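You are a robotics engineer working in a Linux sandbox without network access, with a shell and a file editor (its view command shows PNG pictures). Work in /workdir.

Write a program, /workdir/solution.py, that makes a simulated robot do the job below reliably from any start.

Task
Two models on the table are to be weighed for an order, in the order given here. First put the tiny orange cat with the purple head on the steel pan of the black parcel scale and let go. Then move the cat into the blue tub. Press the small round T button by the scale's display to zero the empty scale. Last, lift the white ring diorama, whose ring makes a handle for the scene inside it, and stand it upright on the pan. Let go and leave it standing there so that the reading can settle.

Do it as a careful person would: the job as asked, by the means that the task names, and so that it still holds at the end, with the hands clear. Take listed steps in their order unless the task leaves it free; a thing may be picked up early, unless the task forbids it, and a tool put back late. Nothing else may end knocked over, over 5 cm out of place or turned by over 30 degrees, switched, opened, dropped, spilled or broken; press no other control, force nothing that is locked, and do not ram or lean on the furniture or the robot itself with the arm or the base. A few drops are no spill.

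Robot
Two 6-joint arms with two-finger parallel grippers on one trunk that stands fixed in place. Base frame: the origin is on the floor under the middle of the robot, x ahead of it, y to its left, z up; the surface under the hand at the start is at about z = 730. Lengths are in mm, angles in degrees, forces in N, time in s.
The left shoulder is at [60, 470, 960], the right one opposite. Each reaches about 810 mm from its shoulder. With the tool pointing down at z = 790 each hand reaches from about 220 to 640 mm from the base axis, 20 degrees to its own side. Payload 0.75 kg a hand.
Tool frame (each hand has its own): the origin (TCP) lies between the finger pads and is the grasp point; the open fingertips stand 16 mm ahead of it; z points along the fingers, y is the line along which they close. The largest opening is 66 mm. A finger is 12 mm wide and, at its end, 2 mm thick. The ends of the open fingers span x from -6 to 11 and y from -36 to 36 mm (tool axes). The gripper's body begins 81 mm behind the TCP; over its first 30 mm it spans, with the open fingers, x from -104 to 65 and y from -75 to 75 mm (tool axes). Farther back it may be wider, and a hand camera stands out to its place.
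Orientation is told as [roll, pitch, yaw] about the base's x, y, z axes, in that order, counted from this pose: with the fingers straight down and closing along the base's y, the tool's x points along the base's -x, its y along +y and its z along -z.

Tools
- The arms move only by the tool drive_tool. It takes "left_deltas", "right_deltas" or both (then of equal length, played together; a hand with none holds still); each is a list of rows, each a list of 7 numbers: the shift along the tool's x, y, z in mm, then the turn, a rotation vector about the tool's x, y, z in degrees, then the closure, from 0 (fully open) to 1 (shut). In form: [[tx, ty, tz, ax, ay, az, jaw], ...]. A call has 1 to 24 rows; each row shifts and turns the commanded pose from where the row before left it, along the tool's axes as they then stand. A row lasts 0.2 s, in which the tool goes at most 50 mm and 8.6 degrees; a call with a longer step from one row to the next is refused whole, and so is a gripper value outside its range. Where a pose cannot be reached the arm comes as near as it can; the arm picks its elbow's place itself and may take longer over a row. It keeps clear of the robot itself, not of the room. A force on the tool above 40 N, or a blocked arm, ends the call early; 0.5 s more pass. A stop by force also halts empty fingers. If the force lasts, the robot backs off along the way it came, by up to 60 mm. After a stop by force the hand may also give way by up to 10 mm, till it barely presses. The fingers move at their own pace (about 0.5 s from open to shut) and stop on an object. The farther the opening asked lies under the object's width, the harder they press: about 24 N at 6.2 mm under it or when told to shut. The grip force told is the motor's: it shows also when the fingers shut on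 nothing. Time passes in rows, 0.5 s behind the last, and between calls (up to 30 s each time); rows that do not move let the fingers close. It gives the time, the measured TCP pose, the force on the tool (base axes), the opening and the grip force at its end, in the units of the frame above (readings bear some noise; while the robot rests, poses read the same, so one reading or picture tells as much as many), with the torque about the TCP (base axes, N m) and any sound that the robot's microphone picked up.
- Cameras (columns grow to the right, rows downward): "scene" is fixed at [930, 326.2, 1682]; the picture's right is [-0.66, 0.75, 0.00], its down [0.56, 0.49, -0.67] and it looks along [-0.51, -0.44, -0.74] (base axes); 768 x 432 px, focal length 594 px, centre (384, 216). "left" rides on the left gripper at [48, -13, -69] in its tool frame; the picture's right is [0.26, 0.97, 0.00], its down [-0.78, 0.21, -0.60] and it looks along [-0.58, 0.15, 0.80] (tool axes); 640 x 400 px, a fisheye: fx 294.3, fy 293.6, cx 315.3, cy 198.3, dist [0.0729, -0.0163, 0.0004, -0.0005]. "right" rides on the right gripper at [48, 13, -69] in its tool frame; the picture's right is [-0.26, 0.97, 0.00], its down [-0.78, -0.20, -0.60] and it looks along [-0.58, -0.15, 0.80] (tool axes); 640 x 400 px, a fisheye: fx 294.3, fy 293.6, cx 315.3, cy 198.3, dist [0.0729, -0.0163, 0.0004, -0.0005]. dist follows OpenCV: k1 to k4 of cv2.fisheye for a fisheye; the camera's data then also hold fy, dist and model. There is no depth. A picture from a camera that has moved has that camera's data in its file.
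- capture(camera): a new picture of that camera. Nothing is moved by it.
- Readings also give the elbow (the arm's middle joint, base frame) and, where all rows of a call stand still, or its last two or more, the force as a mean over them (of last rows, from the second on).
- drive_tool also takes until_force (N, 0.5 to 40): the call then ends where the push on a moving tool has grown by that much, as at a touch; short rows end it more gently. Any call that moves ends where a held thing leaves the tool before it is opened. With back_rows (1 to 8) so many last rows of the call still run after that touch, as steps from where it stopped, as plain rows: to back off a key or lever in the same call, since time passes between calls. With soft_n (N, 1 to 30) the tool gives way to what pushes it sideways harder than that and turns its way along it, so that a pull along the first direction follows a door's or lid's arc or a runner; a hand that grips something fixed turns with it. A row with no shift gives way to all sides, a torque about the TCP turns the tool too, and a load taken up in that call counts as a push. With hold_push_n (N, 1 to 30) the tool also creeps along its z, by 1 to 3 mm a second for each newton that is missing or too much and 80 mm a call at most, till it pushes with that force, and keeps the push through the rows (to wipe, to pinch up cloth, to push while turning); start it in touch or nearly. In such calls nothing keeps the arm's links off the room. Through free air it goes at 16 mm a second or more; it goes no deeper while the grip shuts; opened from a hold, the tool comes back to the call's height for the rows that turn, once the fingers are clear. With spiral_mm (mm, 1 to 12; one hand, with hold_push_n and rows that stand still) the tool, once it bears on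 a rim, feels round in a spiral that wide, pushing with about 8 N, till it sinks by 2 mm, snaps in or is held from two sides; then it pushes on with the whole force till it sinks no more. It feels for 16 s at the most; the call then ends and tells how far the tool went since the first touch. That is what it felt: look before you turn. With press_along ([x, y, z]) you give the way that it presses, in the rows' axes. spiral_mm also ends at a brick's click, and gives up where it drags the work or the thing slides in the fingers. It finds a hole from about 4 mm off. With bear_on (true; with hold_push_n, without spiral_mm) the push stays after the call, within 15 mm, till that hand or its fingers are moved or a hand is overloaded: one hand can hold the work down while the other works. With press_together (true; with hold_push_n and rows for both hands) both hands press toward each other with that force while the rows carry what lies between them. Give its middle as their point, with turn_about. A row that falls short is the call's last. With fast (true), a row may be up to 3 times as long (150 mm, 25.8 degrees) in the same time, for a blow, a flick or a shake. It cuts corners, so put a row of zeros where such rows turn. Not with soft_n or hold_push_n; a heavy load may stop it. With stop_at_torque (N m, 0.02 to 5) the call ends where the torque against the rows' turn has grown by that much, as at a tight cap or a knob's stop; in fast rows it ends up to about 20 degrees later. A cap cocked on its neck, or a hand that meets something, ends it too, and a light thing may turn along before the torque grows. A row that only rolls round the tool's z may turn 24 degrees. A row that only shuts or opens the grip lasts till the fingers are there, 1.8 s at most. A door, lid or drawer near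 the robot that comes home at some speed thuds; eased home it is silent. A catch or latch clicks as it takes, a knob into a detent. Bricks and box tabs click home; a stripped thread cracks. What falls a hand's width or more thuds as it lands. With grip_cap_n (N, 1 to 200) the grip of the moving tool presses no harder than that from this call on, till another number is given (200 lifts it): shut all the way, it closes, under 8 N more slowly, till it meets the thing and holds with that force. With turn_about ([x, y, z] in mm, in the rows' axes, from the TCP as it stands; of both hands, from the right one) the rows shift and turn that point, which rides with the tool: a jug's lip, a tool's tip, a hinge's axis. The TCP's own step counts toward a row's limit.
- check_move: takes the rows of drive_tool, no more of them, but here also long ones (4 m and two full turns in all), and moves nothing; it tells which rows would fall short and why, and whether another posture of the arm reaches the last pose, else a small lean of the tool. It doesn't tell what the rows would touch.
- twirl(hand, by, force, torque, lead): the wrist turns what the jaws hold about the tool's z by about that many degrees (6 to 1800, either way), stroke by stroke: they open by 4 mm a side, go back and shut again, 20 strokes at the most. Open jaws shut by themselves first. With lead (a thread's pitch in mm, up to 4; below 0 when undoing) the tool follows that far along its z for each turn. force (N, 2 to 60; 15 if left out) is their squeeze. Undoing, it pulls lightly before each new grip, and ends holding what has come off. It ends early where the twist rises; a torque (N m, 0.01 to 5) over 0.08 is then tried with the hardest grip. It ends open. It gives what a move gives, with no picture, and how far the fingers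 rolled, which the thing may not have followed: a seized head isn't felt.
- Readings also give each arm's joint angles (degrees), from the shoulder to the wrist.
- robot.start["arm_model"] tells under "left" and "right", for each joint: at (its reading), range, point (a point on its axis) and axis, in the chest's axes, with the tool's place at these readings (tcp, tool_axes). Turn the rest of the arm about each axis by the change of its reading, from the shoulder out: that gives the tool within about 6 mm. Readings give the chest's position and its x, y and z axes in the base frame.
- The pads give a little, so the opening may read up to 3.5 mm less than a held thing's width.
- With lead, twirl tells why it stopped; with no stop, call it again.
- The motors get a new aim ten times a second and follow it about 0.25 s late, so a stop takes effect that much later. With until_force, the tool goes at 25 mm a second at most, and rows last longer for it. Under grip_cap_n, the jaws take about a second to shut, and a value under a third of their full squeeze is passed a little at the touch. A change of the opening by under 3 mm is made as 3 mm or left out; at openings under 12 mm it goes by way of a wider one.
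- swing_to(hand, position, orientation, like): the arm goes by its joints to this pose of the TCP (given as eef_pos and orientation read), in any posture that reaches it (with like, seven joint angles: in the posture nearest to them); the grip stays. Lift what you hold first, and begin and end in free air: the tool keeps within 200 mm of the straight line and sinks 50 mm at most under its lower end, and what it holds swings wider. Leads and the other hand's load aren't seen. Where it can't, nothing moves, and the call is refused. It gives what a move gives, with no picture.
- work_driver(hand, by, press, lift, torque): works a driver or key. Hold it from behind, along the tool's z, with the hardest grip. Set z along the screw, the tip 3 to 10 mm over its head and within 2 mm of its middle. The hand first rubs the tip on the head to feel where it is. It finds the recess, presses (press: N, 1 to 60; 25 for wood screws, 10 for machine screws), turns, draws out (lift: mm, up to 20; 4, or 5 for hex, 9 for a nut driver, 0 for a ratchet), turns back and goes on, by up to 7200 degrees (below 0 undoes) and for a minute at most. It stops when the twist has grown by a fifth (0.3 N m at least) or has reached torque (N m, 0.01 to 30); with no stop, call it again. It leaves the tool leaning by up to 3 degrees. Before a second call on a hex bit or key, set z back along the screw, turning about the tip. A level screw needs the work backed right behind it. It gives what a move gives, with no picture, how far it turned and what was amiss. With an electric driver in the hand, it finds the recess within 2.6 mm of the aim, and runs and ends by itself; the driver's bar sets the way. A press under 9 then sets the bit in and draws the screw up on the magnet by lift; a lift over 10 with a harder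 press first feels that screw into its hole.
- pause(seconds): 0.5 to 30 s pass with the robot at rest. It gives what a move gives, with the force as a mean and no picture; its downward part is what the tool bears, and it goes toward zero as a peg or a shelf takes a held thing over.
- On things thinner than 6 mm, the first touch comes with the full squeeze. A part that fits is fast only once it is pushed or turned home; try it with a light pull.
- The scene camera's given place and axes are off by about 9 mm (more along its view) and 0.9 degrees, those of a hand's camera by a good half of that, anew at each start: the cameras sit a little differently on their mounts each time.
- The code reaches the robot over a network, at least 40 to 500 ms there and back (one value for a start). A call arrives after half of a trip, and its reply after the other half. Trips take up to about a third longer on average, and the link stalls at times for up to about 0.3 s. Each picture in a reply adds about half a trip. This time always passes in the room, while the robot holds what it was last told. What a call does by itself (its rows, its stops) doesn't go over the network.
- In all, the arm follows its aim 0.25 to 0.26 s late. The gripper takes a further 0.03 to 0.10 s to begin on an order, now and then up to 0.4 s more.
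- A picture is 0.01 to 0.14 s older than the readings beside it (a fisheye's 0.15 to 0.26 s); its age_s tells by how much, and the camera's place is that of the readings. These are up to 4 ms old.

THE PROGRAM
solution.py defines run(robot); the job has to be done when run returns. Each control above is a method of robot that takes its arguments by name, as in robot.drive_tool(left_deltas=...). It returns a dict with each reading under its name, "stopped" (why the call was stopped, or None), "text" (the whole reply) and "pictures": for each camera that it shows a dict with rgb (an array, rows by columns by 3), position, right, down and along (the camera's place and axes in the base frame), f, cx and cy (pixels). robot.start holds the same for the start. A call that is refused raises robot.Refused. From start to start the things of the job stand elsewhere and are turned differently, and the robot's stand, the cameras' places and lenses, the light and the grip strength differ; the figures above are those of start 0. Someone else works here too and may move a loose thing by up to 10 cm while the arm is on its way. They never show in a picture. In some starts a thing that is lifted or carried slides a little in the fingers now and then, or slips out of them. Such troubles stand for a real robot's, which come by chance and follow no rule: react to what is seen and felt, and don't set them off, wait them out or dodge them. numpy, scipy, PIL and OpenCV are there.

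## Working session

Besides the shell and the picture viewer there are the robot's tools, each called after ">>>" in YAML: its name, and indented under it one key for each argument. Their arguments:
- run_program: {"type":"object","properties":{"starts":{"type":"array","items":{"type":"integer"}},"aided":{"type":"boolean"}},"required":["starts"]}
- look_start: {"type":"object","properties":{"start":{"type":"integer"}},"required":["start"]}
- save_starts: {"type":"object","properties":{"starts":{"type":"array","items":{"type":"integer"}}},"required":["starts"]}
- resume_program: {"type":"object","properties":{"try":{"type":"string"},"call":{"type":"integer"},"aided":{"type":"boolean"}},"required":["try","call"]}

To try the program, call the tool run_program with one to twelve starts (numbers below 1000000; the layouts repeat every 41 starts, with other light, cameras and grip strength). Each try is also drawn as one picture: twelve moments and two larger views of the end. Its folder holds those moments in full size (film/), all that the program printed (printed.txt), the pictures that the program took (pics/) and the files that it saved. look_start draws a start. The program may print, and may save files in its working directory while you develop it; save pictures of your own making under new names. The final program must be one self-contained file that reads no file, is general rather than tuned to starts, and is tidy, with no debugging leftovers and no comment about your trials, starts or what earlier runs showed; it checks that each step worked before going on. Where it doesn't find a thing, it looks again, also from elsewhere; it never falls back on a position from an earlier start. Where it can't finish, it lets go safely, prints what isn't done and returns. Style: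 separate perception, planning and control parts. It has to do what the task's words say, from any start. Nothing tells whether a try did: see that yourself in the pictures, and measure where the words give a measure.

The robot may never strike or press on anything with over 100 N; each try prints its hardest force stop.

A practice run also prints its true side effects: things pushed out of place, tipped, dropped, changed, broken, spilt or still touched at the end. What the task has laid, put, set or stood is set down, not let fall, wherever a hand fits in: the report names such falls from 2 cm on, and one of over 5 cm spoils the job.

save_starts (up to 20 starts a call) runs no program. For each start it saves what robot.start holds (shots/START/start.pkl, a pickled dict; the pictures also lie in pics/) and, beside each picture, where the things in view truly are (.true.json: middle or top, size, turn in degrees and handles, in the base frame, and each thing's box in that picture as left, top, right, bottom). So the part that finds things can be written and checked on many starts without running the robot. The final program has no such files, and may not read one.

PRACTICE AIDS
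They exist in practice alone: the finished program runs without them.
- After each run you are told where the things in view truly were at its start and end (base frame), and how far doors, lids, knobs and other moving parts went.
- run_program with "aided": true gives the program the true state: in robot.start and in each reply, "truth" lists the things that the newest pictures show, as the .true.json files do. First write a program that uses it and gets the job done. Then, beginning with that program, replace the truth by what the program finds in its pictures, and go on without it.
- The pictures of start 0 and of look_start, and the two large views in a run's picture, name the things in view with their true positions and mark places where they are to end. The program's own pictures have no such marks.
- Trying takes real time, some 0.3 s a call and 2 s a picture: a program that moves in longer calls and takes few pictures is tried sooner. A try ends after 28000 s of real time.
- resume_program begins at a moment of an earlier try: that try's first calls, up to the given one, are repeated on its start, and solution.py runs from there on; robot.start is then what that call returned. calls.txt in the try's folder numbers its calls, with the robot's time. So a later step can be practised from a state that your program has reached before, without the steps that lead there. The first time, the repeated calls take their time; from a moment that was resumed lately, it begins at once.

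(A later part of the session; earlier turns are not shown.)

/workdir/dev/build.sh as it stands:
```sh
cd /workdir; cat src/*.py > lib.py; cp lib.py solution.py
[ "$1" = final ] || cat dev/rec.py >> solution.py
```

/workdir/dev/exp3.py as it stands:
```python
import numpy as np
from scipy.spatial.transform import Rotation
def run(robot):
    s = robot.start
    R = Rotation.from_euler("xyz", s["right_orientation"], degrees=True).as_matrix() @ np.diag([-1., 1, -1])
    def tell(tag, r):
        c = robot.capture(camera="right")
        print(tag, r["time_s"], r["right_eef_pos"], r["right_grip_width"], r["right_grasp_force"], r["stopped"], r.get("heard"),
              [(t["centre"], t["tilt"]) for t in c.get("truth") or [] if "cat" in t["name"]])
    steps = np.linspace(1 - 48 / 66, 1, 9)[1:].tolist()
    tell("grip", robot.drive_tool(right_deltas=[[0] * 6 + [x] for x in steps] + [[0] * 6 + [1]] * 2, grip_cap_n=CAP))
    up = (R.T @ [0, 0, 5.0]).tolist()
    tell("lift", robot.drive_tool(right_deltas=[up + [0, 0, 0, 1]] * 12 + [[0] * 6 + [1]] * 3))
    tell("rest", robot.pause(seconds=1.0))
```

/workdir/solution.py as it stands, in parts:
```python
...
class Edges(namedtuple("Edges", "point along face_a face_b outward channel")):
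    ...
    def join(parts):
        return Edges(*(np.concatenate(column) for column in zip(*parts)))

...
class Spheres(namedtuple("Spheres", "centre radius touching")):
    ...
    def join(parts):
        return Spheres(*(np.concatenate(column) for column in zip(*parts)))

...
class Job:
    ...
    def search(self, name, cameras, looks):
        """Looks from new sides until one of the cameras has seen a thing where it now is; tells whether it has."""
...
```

>>> resume_program:
  try: "014_start132"
  call: 93
  aided: true

```text
start 132: the program ran to its end; ended at 254 s after 6 calls; force stops 0; side effects: cat on the floor; picture: runs/020_start132/film.png
truly, at the start (base frame, mm): model cat middle [277.0, 216.0, 750.0], turned -157.0 degrees; parcel scale pan top [388.0, -170.0, 748.0], turned -90.0 degrees; sorting tub middle [675.0, -238.0, 770.0], turned -20.0 degrees; parcel scale tare button middle [284.0, -225.0, 749.0], slid to -0.0 (shut 0.0, open 2.0); ring diorama middle [435.0, 54.0, 829.0], turned -171.0 degrees; model mushroom middle [415.0, 173.0, 761.0], turned -105.0 degrees; model turtle middle [336.0, 192.0, 738.0], turned -121.0 degrees; model frog middle [400.0, 240.0, 745.0], turned -142.0 degrees; model penguin middle [335.0, 250.0, 747.0], turned -144.0 degrees; parcel scale middle [370.0, -170.0, 739.0], turned -90.0 degrees; model crystal middle [445.0, 279.0, 751.0], turned -139.0 degrees; first jointed lizard sixth link middle [560.0, 152.0, 735.0], turned to -14.0 degrees (shut -30.0, open 30.0); second jointed lizard sixth link middle [595.0, 120.0, 735.0], turned to -14.0 degrees (shut -30.0, open 30.0); first jointed lizard fifth link middle [588.0, 164.0, 736.0], turned to -22.0 degrees (shut -30.0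, open 30.0); second jointed lizard fifth link middle [622.0, 121.0, 735.0], turned to -22.0 degrees (shut -30.0, open 30.0); first jointed lizard fourth link middle [610.0, 183.0, 736.0], turned to -16.0 degrees (shut -30.0, open 30.0)
truly, at the end (base frame, mm): parcel scale pan top [388.0, -170.0, 748.0], turned -90.0 degrees; sorting tub middle [675.0, -238.0, 770.0], turned -20.0 degrees; parcel scale tare button middle [284.0, -225.0, 749.0], slid to -0.0 (shut 0.0, open 2.0); ring diorama middle [435.0, 54.0, 829.0], turned -171.0 degrees; parcel scale middle [370.0, -170.0, 739.0], turned -90.0 degrees; model mushroom middle [415.0, 173.0, 761.0], turned -105.0 degrees; model turtle middle [336.0, 192.0, 738.0], turned -121.0 degrees; model crystal middle [445.0, 279.0, 751.0], turned -139.0 degrees; model penguin middle [335.0, 250.0, 747.0], turned -144.0 degrees; model frog middle [400.0, 240.0, 745.0], turned -142.0 degrees; first jointed lizard sixth link middle [560.0, 152.0, 735.0], turned to -14.0 degrees (shut -30.0, open 30.0); second jointed lizard sixth link middle [595.0, 120.0, 735.0], turned to -14.0 degrees (shut -30.0, open 30.0); second jointed lizard fifth link middle [622.0, 121.0, 735.0], turned to -22.0 degrees (shut -30.0, open 30.0); first jointed lizard fifth link middle [588.0, 164.0, 736.0], turned to -22.0 degrees (shut -30.0, open 30.0)
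truly, parts that move: parcel scale tare button slides from 0 (shut) to 2 (open) mm: -0 at the start, -0 to -0 on the way, -0 at the end; first jointed lizard sixth link turns from -30 (shut) to 30 (open) degrees: -14 at the start, -14 to -14 on the way, -14 at the end; second jointed lizard sixth link turns from -30 (shut) to 30 (open) degrees: -14 at the start, -14 to -14 on the way, -14 at the end; first jointed lizard fifth link turns from -30 (shut) to 30 (open) degrees: -22 at the start, -22 to -22 on the way, -22 at the end; second jointed lizard fifth link turns from -30 (shut) to 30 (open) degrees: -22 at the start, -22 to -22 on the way, -22 at the end; first jointed lizard fourth link turns from -30 (shut) to 30 (open) degrees: -16 at the start, -16 to -16 on the way, -16 at the end; second jointed lizard fourth link turns from -30 (shut) to 30 (open) degrees: -16 at the start, -16 to -16 on the way, -16 at the end
grip 249.6 [307.6, -159.7, 771.0] 21.8 32.9 None None [([296.0, -153.0, 768.0], 0)]
lift 252.0 [303.3, -162.9, 777.5] 0.0 24.1 stopped in row 5 (right hand): the held thing left the tool; the commanded pose is now the measured one thud []
rest 254.0 [303.4, -163.0, 777.5] 0.0 24.5 None None []
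```

```bash
cd /workdir && cp dev/solution_014.py solution.py
```

```text
(no output)
```

```bash
cd /workdir && ls runs | cut -c1-3 | sort | uniq -c | tr '\n' ' '; echo; grep -l "left the tool\|not between" runs/*/printed.txt runs/*/notes.txt | tr '\n' ' '; echo; grep -h -B6 "STOPPED.*left the tool" runs/00*/notes.txt runs/01[012]*/notes.txt | cut -c1-190 | head -90
```

```text
      1 004       6 005       1 006       1 007       1 008       1 009       6 010      12 011      12 012       8 013      12 014       1 015       1 016       1 017       1 018       1 019       1 020 
runs/011_start10/printed.txt runs/011_start21/printed.txt runs/011_start5/printed.txt runs/011_start58/printed.txt runs/012_start97/printed.txt runs/013_start29/printed.txt runs/013_start32/printed.txt runs/013_start34/printed.txt runs/013_start36/printed.txt runs/013_start37/printed.txt runs/013_start38/printed.txt runs/013_start39/printed.txt runs/013_start40/printed.txt runs/014_start123/printed.txt runs/014_start129/printed.txt runs/014_start132/printed.txt runs/015_start132/printed.txt runs/019_start132/printed.txt runs/020_start132/printed.txt runs/011_start10/notes.txt runs/011_start21/notes.txt runs/011_start5/notes.txt runs/011_start58/notes.txt 
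[164 t414] follow right pace 10 err [ 0.  -0.2 -2.8] F [-10.  -9.   1.] elbow 48 w 66.0 
[165 t415] follow right pace 10 err [ 0.5 -0.3  3.1] F [-0.  0. -8.] elbow 48 w 66.0 
[166 t417] follow right pace 10 err [0.4 0.3 2.6] F [5. 3. 6.] elbow 48 w 66.0 
[167 t419] follow right pace 10 err [-1.8 -1.  -2.3] F [-17. -14.  -1.] elbow 48 w 66.0 
[168 t420] follow right pace 10 err [ 0.4  1.3 -0. ] F [-8. -8.  1.] elbow 47 w 66.0 
[169 t424] grip right 0 -> 43.3 
[170 t426] STOPPED stopped in row 10 (right hand): the held thing left the tool; the commanded pose is now the measured one
--
[155 t348] follow left pace 10 err [-1.5 -2.   2.1] F [-14.  16.  -1.] elbow 47 w 66.0 
[156 t350] follow left pace 10 err [ 0.8 -1.3  0.4] F [ 13. -18.  -1.] elbow 48 w 66.0 
[157 t351] follow left pace 10 err [-1.4  1.   1. ] F [-9. 11. -0.] elbow 48 w 66.0 
[158 t353] follow left pace 10 err [ 0.4  1.1 -2. ] F [-14.  18.  -2.] elbow 48 w 66.0 
[159 t355] follow left pace 10 err [ 0.9  0.2 -0. ] F [-14.  19.  -2.] elbow 47 w 66.0 
[160 t357] grip left 0 -> 43.2 
[161 t360] STOPPED stopped in row 10 (left hand): the held thing left the tool; the commanded pose is now the measured one
--
[199 t467] digest left ff3 ring[-1.5 -0.8] 
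[200 t470] follow left pace 10 err [-0.4  2.7 -0.3] F [-12.  15.   3.] elbow 65 w 66.0 
[201 t471] follow left pace 10 err [0.6 1.1 0.1] F [-9. 13.  3.] elbow 65 w 66.0 
[202 t473] follow left pace 10 err [-0.2 -2.3  0.7] F [-9. 14.  3.] elbow 64 w 66.0 
[203 t475] follow left pace 10 err [ 0.   0.6 -1.7] F [ 2. -4.  4.] elbow 64 w 66.0 
[204 t478] grip left 0 -> 43.6 
[205 t480] STOPPED stopped in row 7 (left hand): the held thing left the tool; the commanded pose is now the measured one
--
[186 t415] grip right 0 -> 43.7 
[187 t418] follow right pace 10 err [0.9 0.4 2.6] F [ 3.  4. -4.] elbow 33 w 43.7 
[187 t418] path right 3 (0.1s)
[187 t418] set_down right pos [ 433.  -222.3  940.3] az/tilt [ 60. -10.] q [ 35.5  37.7  64.6  -3.   84.7 -27. ] nodes 3 (0.2s)
[188 t423] follow right pace 26 err [-1.1  1.7 -6.2] F [19. 20.  1.] elbow 48 w 43.7 
[189 t423] digest right ff3 scale[-6.4 -4.5] 
[190 t426] STOPPED stopped in row 8 (right hand): the held thing left the tool; the commanded pose is now the measured one
```

```bash
cd /workdir && grep -H "^\[.*pick_up " runs/01[012]*/notes.txt | sed 's/runs\///;s/\/notes.txt//;s/ q \[.*//' | awk '{$2="";$3=""; print}' | cut -c1-110 | grep -v ring | awk '{print $1,$2,$3,$(NF-1),$NF}' | sed 's/:\[[0-9]*//' | awk '{a[$1]=a[$1]" "$2"/"substr($3,1,1)"/"$NF} END{for(k in a) print k,a[k]}' | sort
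```

```text
010_start13  cat/r/5.] cat/r/25.]
010_start17  None/(/(3.2s) cat/r/25.] cat/r/25.]
010_start2  cat/r/45.] cat/r/30.] cat/r/40.]
010_start26  cat/l/-30.] cat/r/-30.]
010_start33  cat/l/-10.] cat/l/-10.] cat/r/15.] None/(/(1.7s) None/(/(1.8s) None/(/(1.5s) None/(/(1.5s) None/(/(1.6s) None/(/(1.6s) None/(/(1.4s) cat/r/25.]
010_start7  cat/r/35.] cat/l/-0.] cat/r/40.] cat/r/-30.]
011_start1  cat/r/5.] head/r/25.]
011_start10  cat/r/20.] head/r/25.]
011_start11  cat/l/40.] cat/r/0.] head/r/20.]
011_start14  cat/l/-5.] cat/l/5.] cat/r/10.] cat/r/0.]
011_start19  cat/r/20.] head/r/40.] head/r/40.]
011_start21  cat/r/15.] cat/r/15.]
011_start30  cat/l/0.] cat/r/30.] cat/l/-10.] cat/r/30.] head/r/30.]
011_start31  cat/l/35.] head/r/30.]
011_start33  cat/l/0.] cat/r/20.] head/r/30.]
011_start35  cat/l/0.] cat/r/20.] cat/r/40.] None/(/(2.8s) None/(/(2.8s) None/(/(3.1s) None/(/(2.9s) None/(/(3.0s) None/(/(3.1s) None/(/(3.2s) None/(/(2.9s) None/(/(2.7s) None/(/(2.8s) None/(/(2.8s) None/(/(2.8s) None/(/(2.8s)
011_start5  cat/r/45.] cat/l/45.] cat/l/45.] head/r/50.]
011_start58  cat/l/-5.] head/r/35.] head/r/25.]
012_start100  head/l/45.] cat/r/20.]
012_start102  cat/r/0.] head/r/-25.]
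012_start104  cat/r/30.] head/r/-25.]
012_start106  head/l/-15.] cat/r/0.] head/r/40.]
012_start109  cat/r/40.] head/r/30.]
012_start110  cat/r/35.] cat/r/40.]
012_start85  cat/l/25.] cat/r/15.]
012_start88  cat/r/-30.] head/r/-30.]
012_start90  cat/r/5.] cat/r/35.]
012_start94  cat/r/0.] cat/r/25.]
012_start97  cat/r/5.] cat/r/10.] cat/r/20.]
012_start98  cat/l/45.] cat/r/45.]
```

```bash
cd /workdir && cat >> dev/exp3.py <<'E'
    robot.drive_tool(right_deltas=[(R.T @ [0, 0, 10.0]).tolist() + [0, 0, 0, 0]] * 6)
    tell("above", robot.pause(seconds=1.0))
E
sed -i 's/^    steps = /    tell("before", robot.pause(seconds=0.5))\n    steps = /' dev/exp3.py; (echo "CAP = 5"; cat dev/exp3.py) > solution.py
```

```text
(no output)
```

>>> resume_program:
  try: "014_start129"
  call: 79
  aided: true

```text
start 129: the program ran to its end; ended at 239 s after 11 calls; force stops 0; side effects: none; picture: runs/021_start129/film.png
truly, at the start (base frame, mm): model cat middle [344.0, 43.0, 750.0], turned -176.0 degrees; parcel scale pan top [438.0, -170.0, 748.0], turned -90.0 degrees; sorting tub middle [758.0, -293.0, 770.0], turned 90.0 degrees; parcel scale tare button middle [334.0, -225.0, 749.0], slid to -0.0 (shut 0.0, open 2.0); ring diorama middle [482.0, 44.0, 829.0], turned -11.0 degrees; model mushroom middle [465.0, 173.0, 761.0], turned -105.0 degrees; model turtle middle [386.0, 192.0, 738.0], turned -121.0 degrees; parcel scale middle [420.0, -170.0, 739.0], turned -90.0 degrees; model penguin middle [385.0, 250.0, 747.0], turned -144.0 degrees; model frog middle [450.0, 240.0, 745.0], turned -142.0 degrees; model crystal middle [495.0, 279.0, 751.0], turned -139.0 degrees; first jointed lizard sixth link middle [610.0, 152.0, 735.0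], turned to -14.0 degrees (shut -30.0, open 30.0); second jointed lizard sixth link middle [645.0, 120.0, 735.0], turned to -14.0 degrees (shut -30.0, open 30.0); first jointed lizard fifth link middle [638.0, 164.0, 736.0], turned to -22.0 degrees (shut -30.0, open 30.0); second jointed lizard fifth link middle [672.0, 121.0, 735.0], turned to -22.0 degrees (shut -30.0, open 30.0); first jointed lizard fourth link middle [660.0, 183.0, 736.0], turned to -16.0 degrees (shut -30.0, open 30.0)
truly, at the end (base frame, mm): model cat middle [437.0, -182.0, 768.0], turned 55.0 degrees; parcel scale pan top [438.0, -170.0, 748.0], turned -90.0 degrees; sorting tub middle [758.0, -293.0, 770.0], turned 90.0 degrees; parcel scale tare button middle [334.0, -225.0, 749.0], slid to -0.0 (shut 0.0, open 2.0); ring diorama middle [482.0, 44.0, 829.0], turned -11.0 degrees; parcel scale middle [420.0, -170.0, 739.0], turned -90.0 degrees; model penguin middle [385.0, 250.0, 747.0], turned -144.0 degrees; model mushroom middle [465.0, 173.0, 761.0], turned -105.0 degrees; model crystal middle [495.0, 279.0, 751.0], turned -139.0 degrees; model frog middle [450.0, 240.0, 745.0], turned -142.0 degrees; second jointed lizard sixth link middle [645.0, 120.0, 735.0], turned to -14.0 degrees (shut -30.0, open 30.0); ring diorama middle [770.0, 20.0, 829.0], turned -145.0 degrees; model turtle middle [386.0, 192.0, 738.0], turned -121.0 degrees; first jointed lizard sixth link middle [610.0, 152.0, 735.0], turned to -14.0 degrees (shut -30.0, open 30.0); second jointed lizard fifth link middle [672.0, 121.0, 735.0], turned to -22.0 degrees (shut -30.0, open 30.0); first jointed lizard fifth link middle [638.0, 164.0, 736.0], turned to -22.0 degrees (shut -30.0, open 30.0)
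truly, parts that move: parcel scale tare button slides from 0 (shut) to 2 (open) mm: -0 at the start, -0 to -0 on the way, -0 at the end; first jointed lizard sixth link turns from -30 (shut) to 30 (open) degrees: -14 at the start, -14 to -14 on the way, -14 at the end; second jointed lizard sixth link turns from -30 (shut) to 30 (open) degrees: -14 at the start, -14 to -14 on the way, -14 at the end; first jointed lizard fifth link turns from -30 (shut) to 30 (open) degrees: -22 at the start, -22 to -22 on the way, -22 at the end; second jointed lizard fifth link turns from -30 (shut) to 30 (open) degrees: -22 at the start, -22 to -22 on the way, -22 at the end; first jointed lizard fourth link turns from -30 (shut) to 30 (open) degrees: -16 at the start, -16 to -16 on the way, -16 at the end; first jointed lizard third link turns from -30 (shut) to 30 (open) degrees: 8 at the start, 8 to 8 on the way, 8 at the end; first jointed lizard second link turns from -30 (shut) to 30 (open) degrees: 18 at the start, 18 to 18 on the way, 18 at the end
before 223.3 [436.4, -172.8, 777.0] 48.3 0.1 None None [([442.0, -171.0, 768.0], 0)]
grip 227.9 [434.8, -174.5, 773.9] 16.2 4.2 None None [([443.0, -171.0, 768.0], 0)]
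lift 231.7 [430.9, -178.9, 811.0] 0.0 0.1 stopped in row 12 (right hand): the held thing left the tool; the commanded pose is now the measured one None [([437.0, -182.0, 768.0], 0)]
rest 233.9 [430.9, -179.0, 811.0] 0.0 0.0 None None [([437.0, -182.0, 768.0], 0)]
above 238.1 [430.6, -179.0, 857.2] 65.7 0.1 None None [([437.0, -182.0, 768.0], 0)]
```

```bash
cd /workdir && (echo "CAP = 200"; cat dev/exp3.py) > solution.py
```

```text
(no output)
```

>>> resume_program:
  try: "014_start129"
  call: 79
  aided: true

```text
start 129: the program ran to its end; ended at 238 s after 11 calls; force stops 0; side effects: model cat was let fall 5 cm into its place; picture: runs/022_start129/film.png
truly, at the start (base frame, mm): model cat middle [344.0, 43.0, 750.0], turned -176.0 degrees; parcel scale pan top [438.0, -170.0, 748.0], turned -90.0 degrees; sorting tub middle [758.0, -293.0, 770.0], turned 90.0 degrees; parcel scale tare button middle [334.0, -225.0, 749.0], slid to -0.0 (shut 0.0, open 2.0); ring diorama middle [482.0, 44.0, 829.0], turned -11.0 degrees; model mushroom middle [465.0, 173.0, 761.0], turned -105.0 degrees; model turtle middle [386.0, 192.0, 738.0], turned -121.0 degrees; parcel scale middle [420.0, -170.0, 739.0], turned -90.0 degrees; model penguin middle [385.0, 250.0, 747.0], turned -144.0 degrees; model frog middle [450.0, 240.0, 745.0], turned -142.0 degrees; model crystal middle [495.0, 279.0, 751.0], turned -139.0 degrees; first jointed lizard sixth link middle [610.0, 152.0, 735.0], turned to -14.0 degrees (shut -30.0, open 30.0); second jointed lizard sixth link middle [645.0, 120.0, 735.0], turned to -14.0 degrees (shut -30.0, open 30.0); first jointed lizard fifth link middle [638.0, 164.0, 736.0], turned to -22.0 degrees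 (shut -30.0, open 30.0); second jointed lizard fifth link middle [672.0, 121.0, 735.0], turned to -22.0 degrees (shut -30.0, open 30.0); first jointed lizard fourth link middle [660.0, 183.0, 736.0], turned to -16.0 degrees (shut -30.0, open 30.0)
truly, at the end (base frame, mm): model cat middle [431.0, -197.0, 759.0], turned -71.0 degrees; parcel scale pan top [438.0, -170.0, 748.0], turned -90.0 degrees; sorting tub middle [758.0, -293.0, 770.0], turned 90.0 degrees; parcel scale tare button middle [334.0, -225.0, 749.0], slid to -0.0 (shut 0.0, open 2.0); ring diorama middle [482.0, 44.0, 829.0], turned -11.0 degrees; parcel scale middle [420.0, -170.0, 739.0], turned -90.0 degrees; model penguin middle [385.0, 250.0, 747.0], turned -144.0 degrees; model crystal middle [495.0, 279.0, 751.0], turned -139.0 degrees; model mushroom middle [465.0, 173.0, 761.0], turned -105.0 degrees; model frog middle [450.0, 240.0, 745.0], turned -142.0 degrees; second jointed lizard sixth link middle [645.0, 120.0, 735.0], turned to -14.0 degrees (shut -30.0, open 30.0); ring diorama middle [770.0, 20.0, 829.0], turned -145.0 degrees; first jointed lizard sixth link middle [610.0, 152.0, 735.0], turned to -14.0 degrees (shut -30.0, open 30.0); model turtle middle [386.0, 192.0, 738.0], turned -121.0 degrees; second jointed lizard fifth link middle [672.0, 121.0, 735.0], turned to -22.0 degrees (shut -30.0, open 30.0); first jointed lizard fifth link middle [638.0, 164.0, 736.0], turned to -22.0 degrees (shut -30.0, open 30.0)
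truly, parts that move: parcel scale tare button slides from 0 (shut) to 2 (open) mm: -0 at the start, -0 to -0 on the way, -0 at the end; first jointed lizard sixth link turns from -30 (shut) to 30 (open) degrees: -14 at the start, -14 to -14 on the way, -14 at the end; second jointed lizard sixth link turns from -30 (shut) to 30 (open) degrees: -14 at the start, -14 to -14 on the way, -14 at the end; first jointed lizard fifth link turns from -30 (shut) to 30 (open) degrees: -22 at the start, -22 to -22 on the way, -22 at the end; second jointed lizard fifth link turns from -30 (shut) to 30 (open) degrees: -22 at the start, -22 to -22 on the way, -22 at the end; first jointed lizard fourth link turns from -30 (shut) to 30 (open) degrees: -16 at the start, -16 to -16 on the way, -16 at the end
before 223.3 [436.4, -172.8, 777.0] 48.3 0.1 None None [([442.0, -171.0, 768.0], 0)]
grip 227.1 [434.5, -174.9, 774.2] 15.3 18.5 None None [([442.0, -171.0, 768.0], 0)]
lift 231.3 [430.7, -179.1, 814.8] 15.3 18.1 None None [([438.0, -176.0, 809.0], 2)]
rest 233.4 [430.7, -179.1, 814.9] 15.3 18.4 None None [([438.0, -176.0, 809.0], 2)]
above 237.5 [432.2, -177.2, 874.8] 66.0 0.0 None None [([431.0, -197.0, 759.0], 95)]
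```

```bash
cd /workdir && cp dev/solution_014.py solution.py
```

```text
(no output)
```

```bash
cd /workdir && cmp solution.py dev/solution_014.py && python3 - <<'E'
import glob,re
rows=[]
for f in sorted(glob.glob('runs/01[0123]*/notes.txt')):
    last=None
    L=open(f).read().splitlines()
    for i,l in enumerate(L):
        m=re.search(r'pick_up (cat|head) (\w+) pos .* az/tilt \[\s*(\S+)\s+(\S+)\]',l)
        if m: last=(m[1],float(m[4]))
        if 'pick_up ring' in l or 'put_aside ring' in l or ' press ' in l: last=None
        m=re.search(r'grip \w+ 0 -> (\S+)',l)
        if m and last: rows.append((last[0],float(m[1]),last[1],'left the tool' in L[i+1])); last=None
for k in('cat','head'):
    print(k,' '.join('%.0f/%d%s'%(w,t,'!'*s) for _,w,t,s in sorted(r for r in rows if r[0]==k)))
E
cat dev/lg.py; sed -n 1,60p dev/p3.py
```

```text
cat 0/5 19/15 19/30 19/40 20/35 20/20 20/0 20/-30 20/25 20/35 20/40 20/45 20/20 20/40 20/0 20/30 21/0 21/-10 21/-30 21/20 21/25 21/35 21/-30 21/-25 21/0 21/40 21/40 21/0 21/25 21/35 21/-25 21/30 21/0 21/30 22/15 22/40 22/-30 22/45 22/-10 22/15 22/20 22/25 22/0 22/15 22/35 22/0 22/5 22/45 22/5 22/20 22/40 22/15 22/30 22/25 23/-5 23/10 23/10 23/20 23/20 23/35 23/40 23/0 23/5 23/5 24/25 24/5 24/20 24/0
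head 12/25 13/30 13/-30 13/25 14/-30 14/35 14/-25 14/-25 14/20 14/25 14/40 14/-15 14/50 15/40 15/45 15/30 15/30 16/35 16/30 16/-30 18/-25 24/40
import sys,pickle,glob;sys.path[:0]=['dev','.']
from lib import *
np.set_printoptions(precision=1,suppress=True,linewidth=220)
def load(d):
    L=pickle.load(open(glob.glob('runs/'+d+'*/log.pkl')[0] if not d.startswith('runs') else d+'/log.pkl','rb'))
    return L
def unpack(r):
    if isinstance(r,dict) and r.get('pictures'):
        r=dict(r,pictures={c:dict(p,rgb=cv2.imdecode(p['rgb'],1)) for c,p in r['pictures'].items()})
    return r
if __name__=='__main__':
    L=load(sys.argv[1]);h=sys.argv[2]
    for i in range(int(sys.argv[3]),int(sys.argv[4])+1):
        n,kw,r=L[i]
        if n=='capture' or isinstance(r,str): continue
        print(i,n[:5],len(kw.get(h+'_deltas',[])),np.array(r[h+'_eef_pos']),np.array(r[h+'_joint angles'])[[0,1,3,4,5,6]],np.array(r.get(h+'_mean force',r[h+'_wrist_force'])),np.array(r[h+'_ft_torque'])*10,(r['stopped'] or '')[:18])
# the planner on true layouts
import sys,pickle,time;sys.path[:0]=['dev','.']
from p1 import *
class A:
    def __init__(s,h): s.chain=CH[h];s.opening=66;s.q=None
def make(s):
    P,g=setup(s);S=Sight(CH,{h:tool_reading(st,h).inverse()@Picture(h,st['pictures'][h]).read_pose for h in SIDES});S.ground=g
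    for k in('scale','ring','tub'): S.expect(k,standing(P[k]))
    S.expect('cat',standing(P['cat']));arms={h:A(h) for h in SIDES};pl=Planner(S,arms);pl.trust_map()
    for h in SIDES: arms[h].q=pl.rest_posture(h)
    return S,pl,arms
if __name__=='__main__':
  for s in (map(int,sys.argv[1:]) if sys.argv[1:] else range(41)):
    S,pl,arms=make(s);out='%2d'%s;t0=time.time()
    for e in(CAT_TO_PAN,CAT_TO_TUB,RING_TO_PAN):
        out+=' |'
        for leg in range(4):
            for h in SIDES: arms[h].q=pl.rest_posture(h);arms[h].opening=48 if e.thing=='cat' else 66
            r=pl.pick_up(e.thing,e.spots(S.pose(e.support)))
            if r is None and pl.ring_bars_the_way(e.thing,e.spots(S.pose(e.support))): r=pl.pick_up_ring_to_put_aside(pan_spots_for_ring(S.pose('scale'))) or r
            if r is None: out+=' NOGRIP';break
            aim,load=r;H=load.handling;a=arms[aim.side];out+=' '+H.anchor[0].upper()
            if pl.path(aim.side,pl.posture(aim,back=HOVER)) is None: out+=' NOAPPROACH'
            a.q=pl.posture(aim,up=H.lift);el=a.q[2];a.opening=21 if load.name=='cat' else 44
            r=pl.set_down(load,None,load.relay) if load.relay else pl.set_down(load,e.support,e.spots(S.pose(e.support)))
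            if r is None: out+=' NOPLACE';break
            aim,path=r;D=pl.descent(load,aim,18);f=(a.chain.tool(D[-1])@load.in_tool).pos;h=f[2]-S.level(f);out+=' %s t%3.0f e%3.0f'%(aim.side[0],load.tilt/DEG,min(el,path[-1][2])/DEG)+(' h%2.0f'%h if e is CAT_TO_TUB else '')
            p=pl._frame(aim.anchor)@aim.tool@H.hold(np.array(load.tilt)).inverse();S.expect(load.name,standing([*p.pos[:2],S.level(p.pos),p.yaw]))
            if not load.relay: break
            out+=' > %s'%p.pos[:2]
    print(out,'%.0fs'%(time.time()-t0),flush=True)
```

View /workdir/runs/014_start128/film.png

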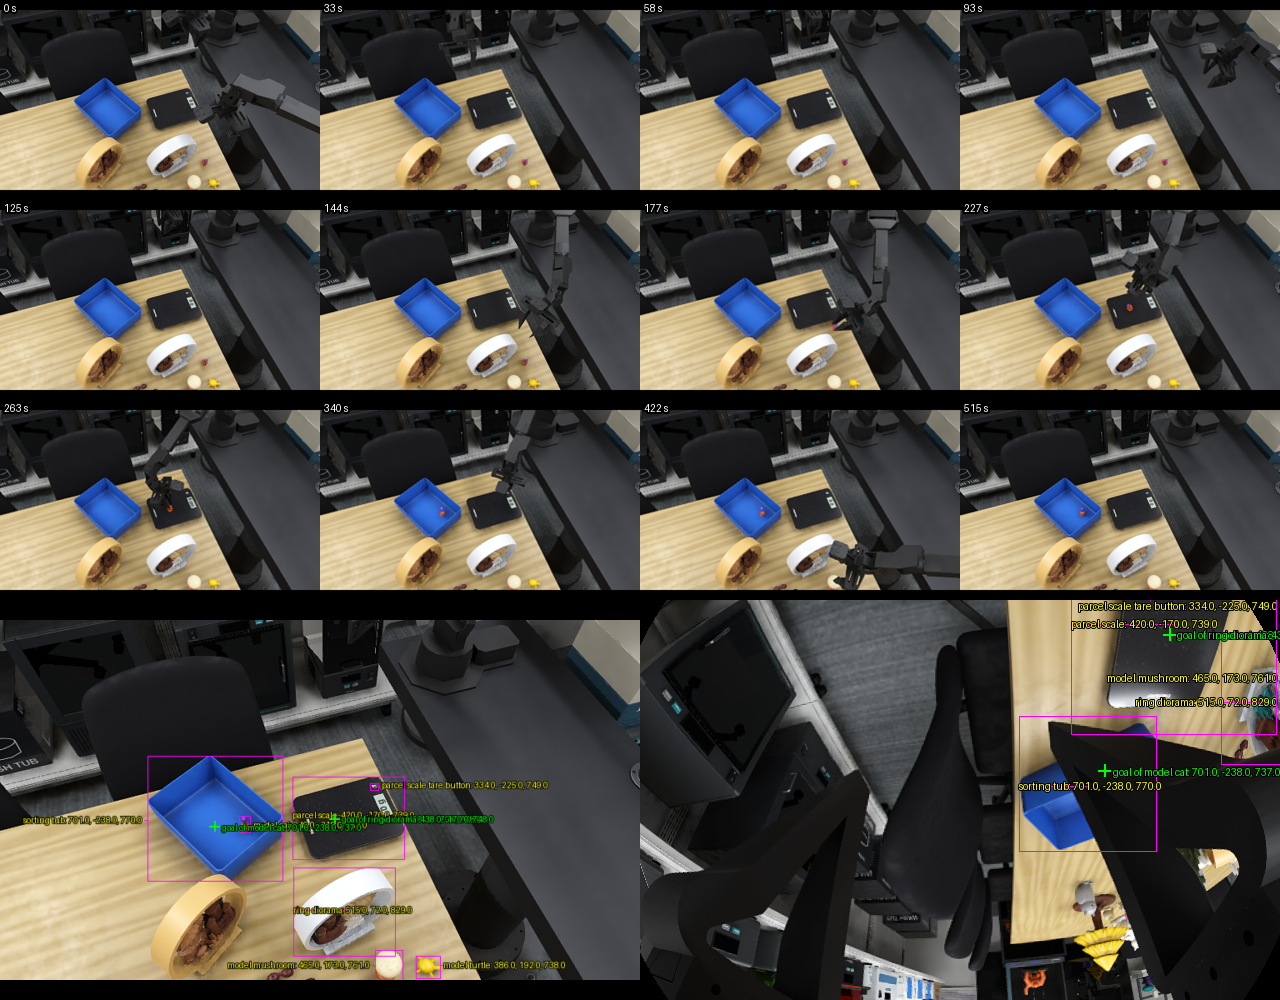

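```bash
cd /workdir && sh dev/build.sh && python3 -c "import solution" && cat dev/k11.py | head -40
```

```text
# reconstruct commands; print joint moves and lags
from lg import *
def track(d,h):
    L=load('runs/'+d);st=L[0][2];ch=Chain(st['arm_model'][h],np.array(st['chest position']))
    class R: start=st
    a=Arm(R,h,ch);cmd=None;out=[]
    for i,(n,kw,r) in enumerate(L):
        if i==0 or isinstance(r,str) or n=='capture': continue
        q0=a.q.copy()
        if n=='swing_to' and kw['hand']==h:
            cmd=Pose(Rotation.from_euler('xyz',kw['orientation'],degrees=True).as_matrix()@TOOL_DOWN,np.array(kw['position']))
        elif h+'_deltas' in kw and cmd is not None:
            for row in kw[h+'_deltas']: cmd=cmd@nudge(np.r_[np.array(row[3:6])*DEG,row[:3]])
        else: continue
        a._read(r);c=ch.solve(cmd,np.sign(a.q[4]));out.append((i,len(kw.get(h+'_deltas',[])),a.q-q0,wrap(a.q-c)/a._lag_scale(a.q),a.q.copy()))
    return out
if __name__=='__main__':
    np.set_printoptions(precision=2)
    for i,n,dq,lag,q in track(sys.argv[1],sys.argv[2]):
        if int(sys.argv[3])<=i<=int(sys.argv[4]): print(i,n,dq/DEG,lag/DEG)
```

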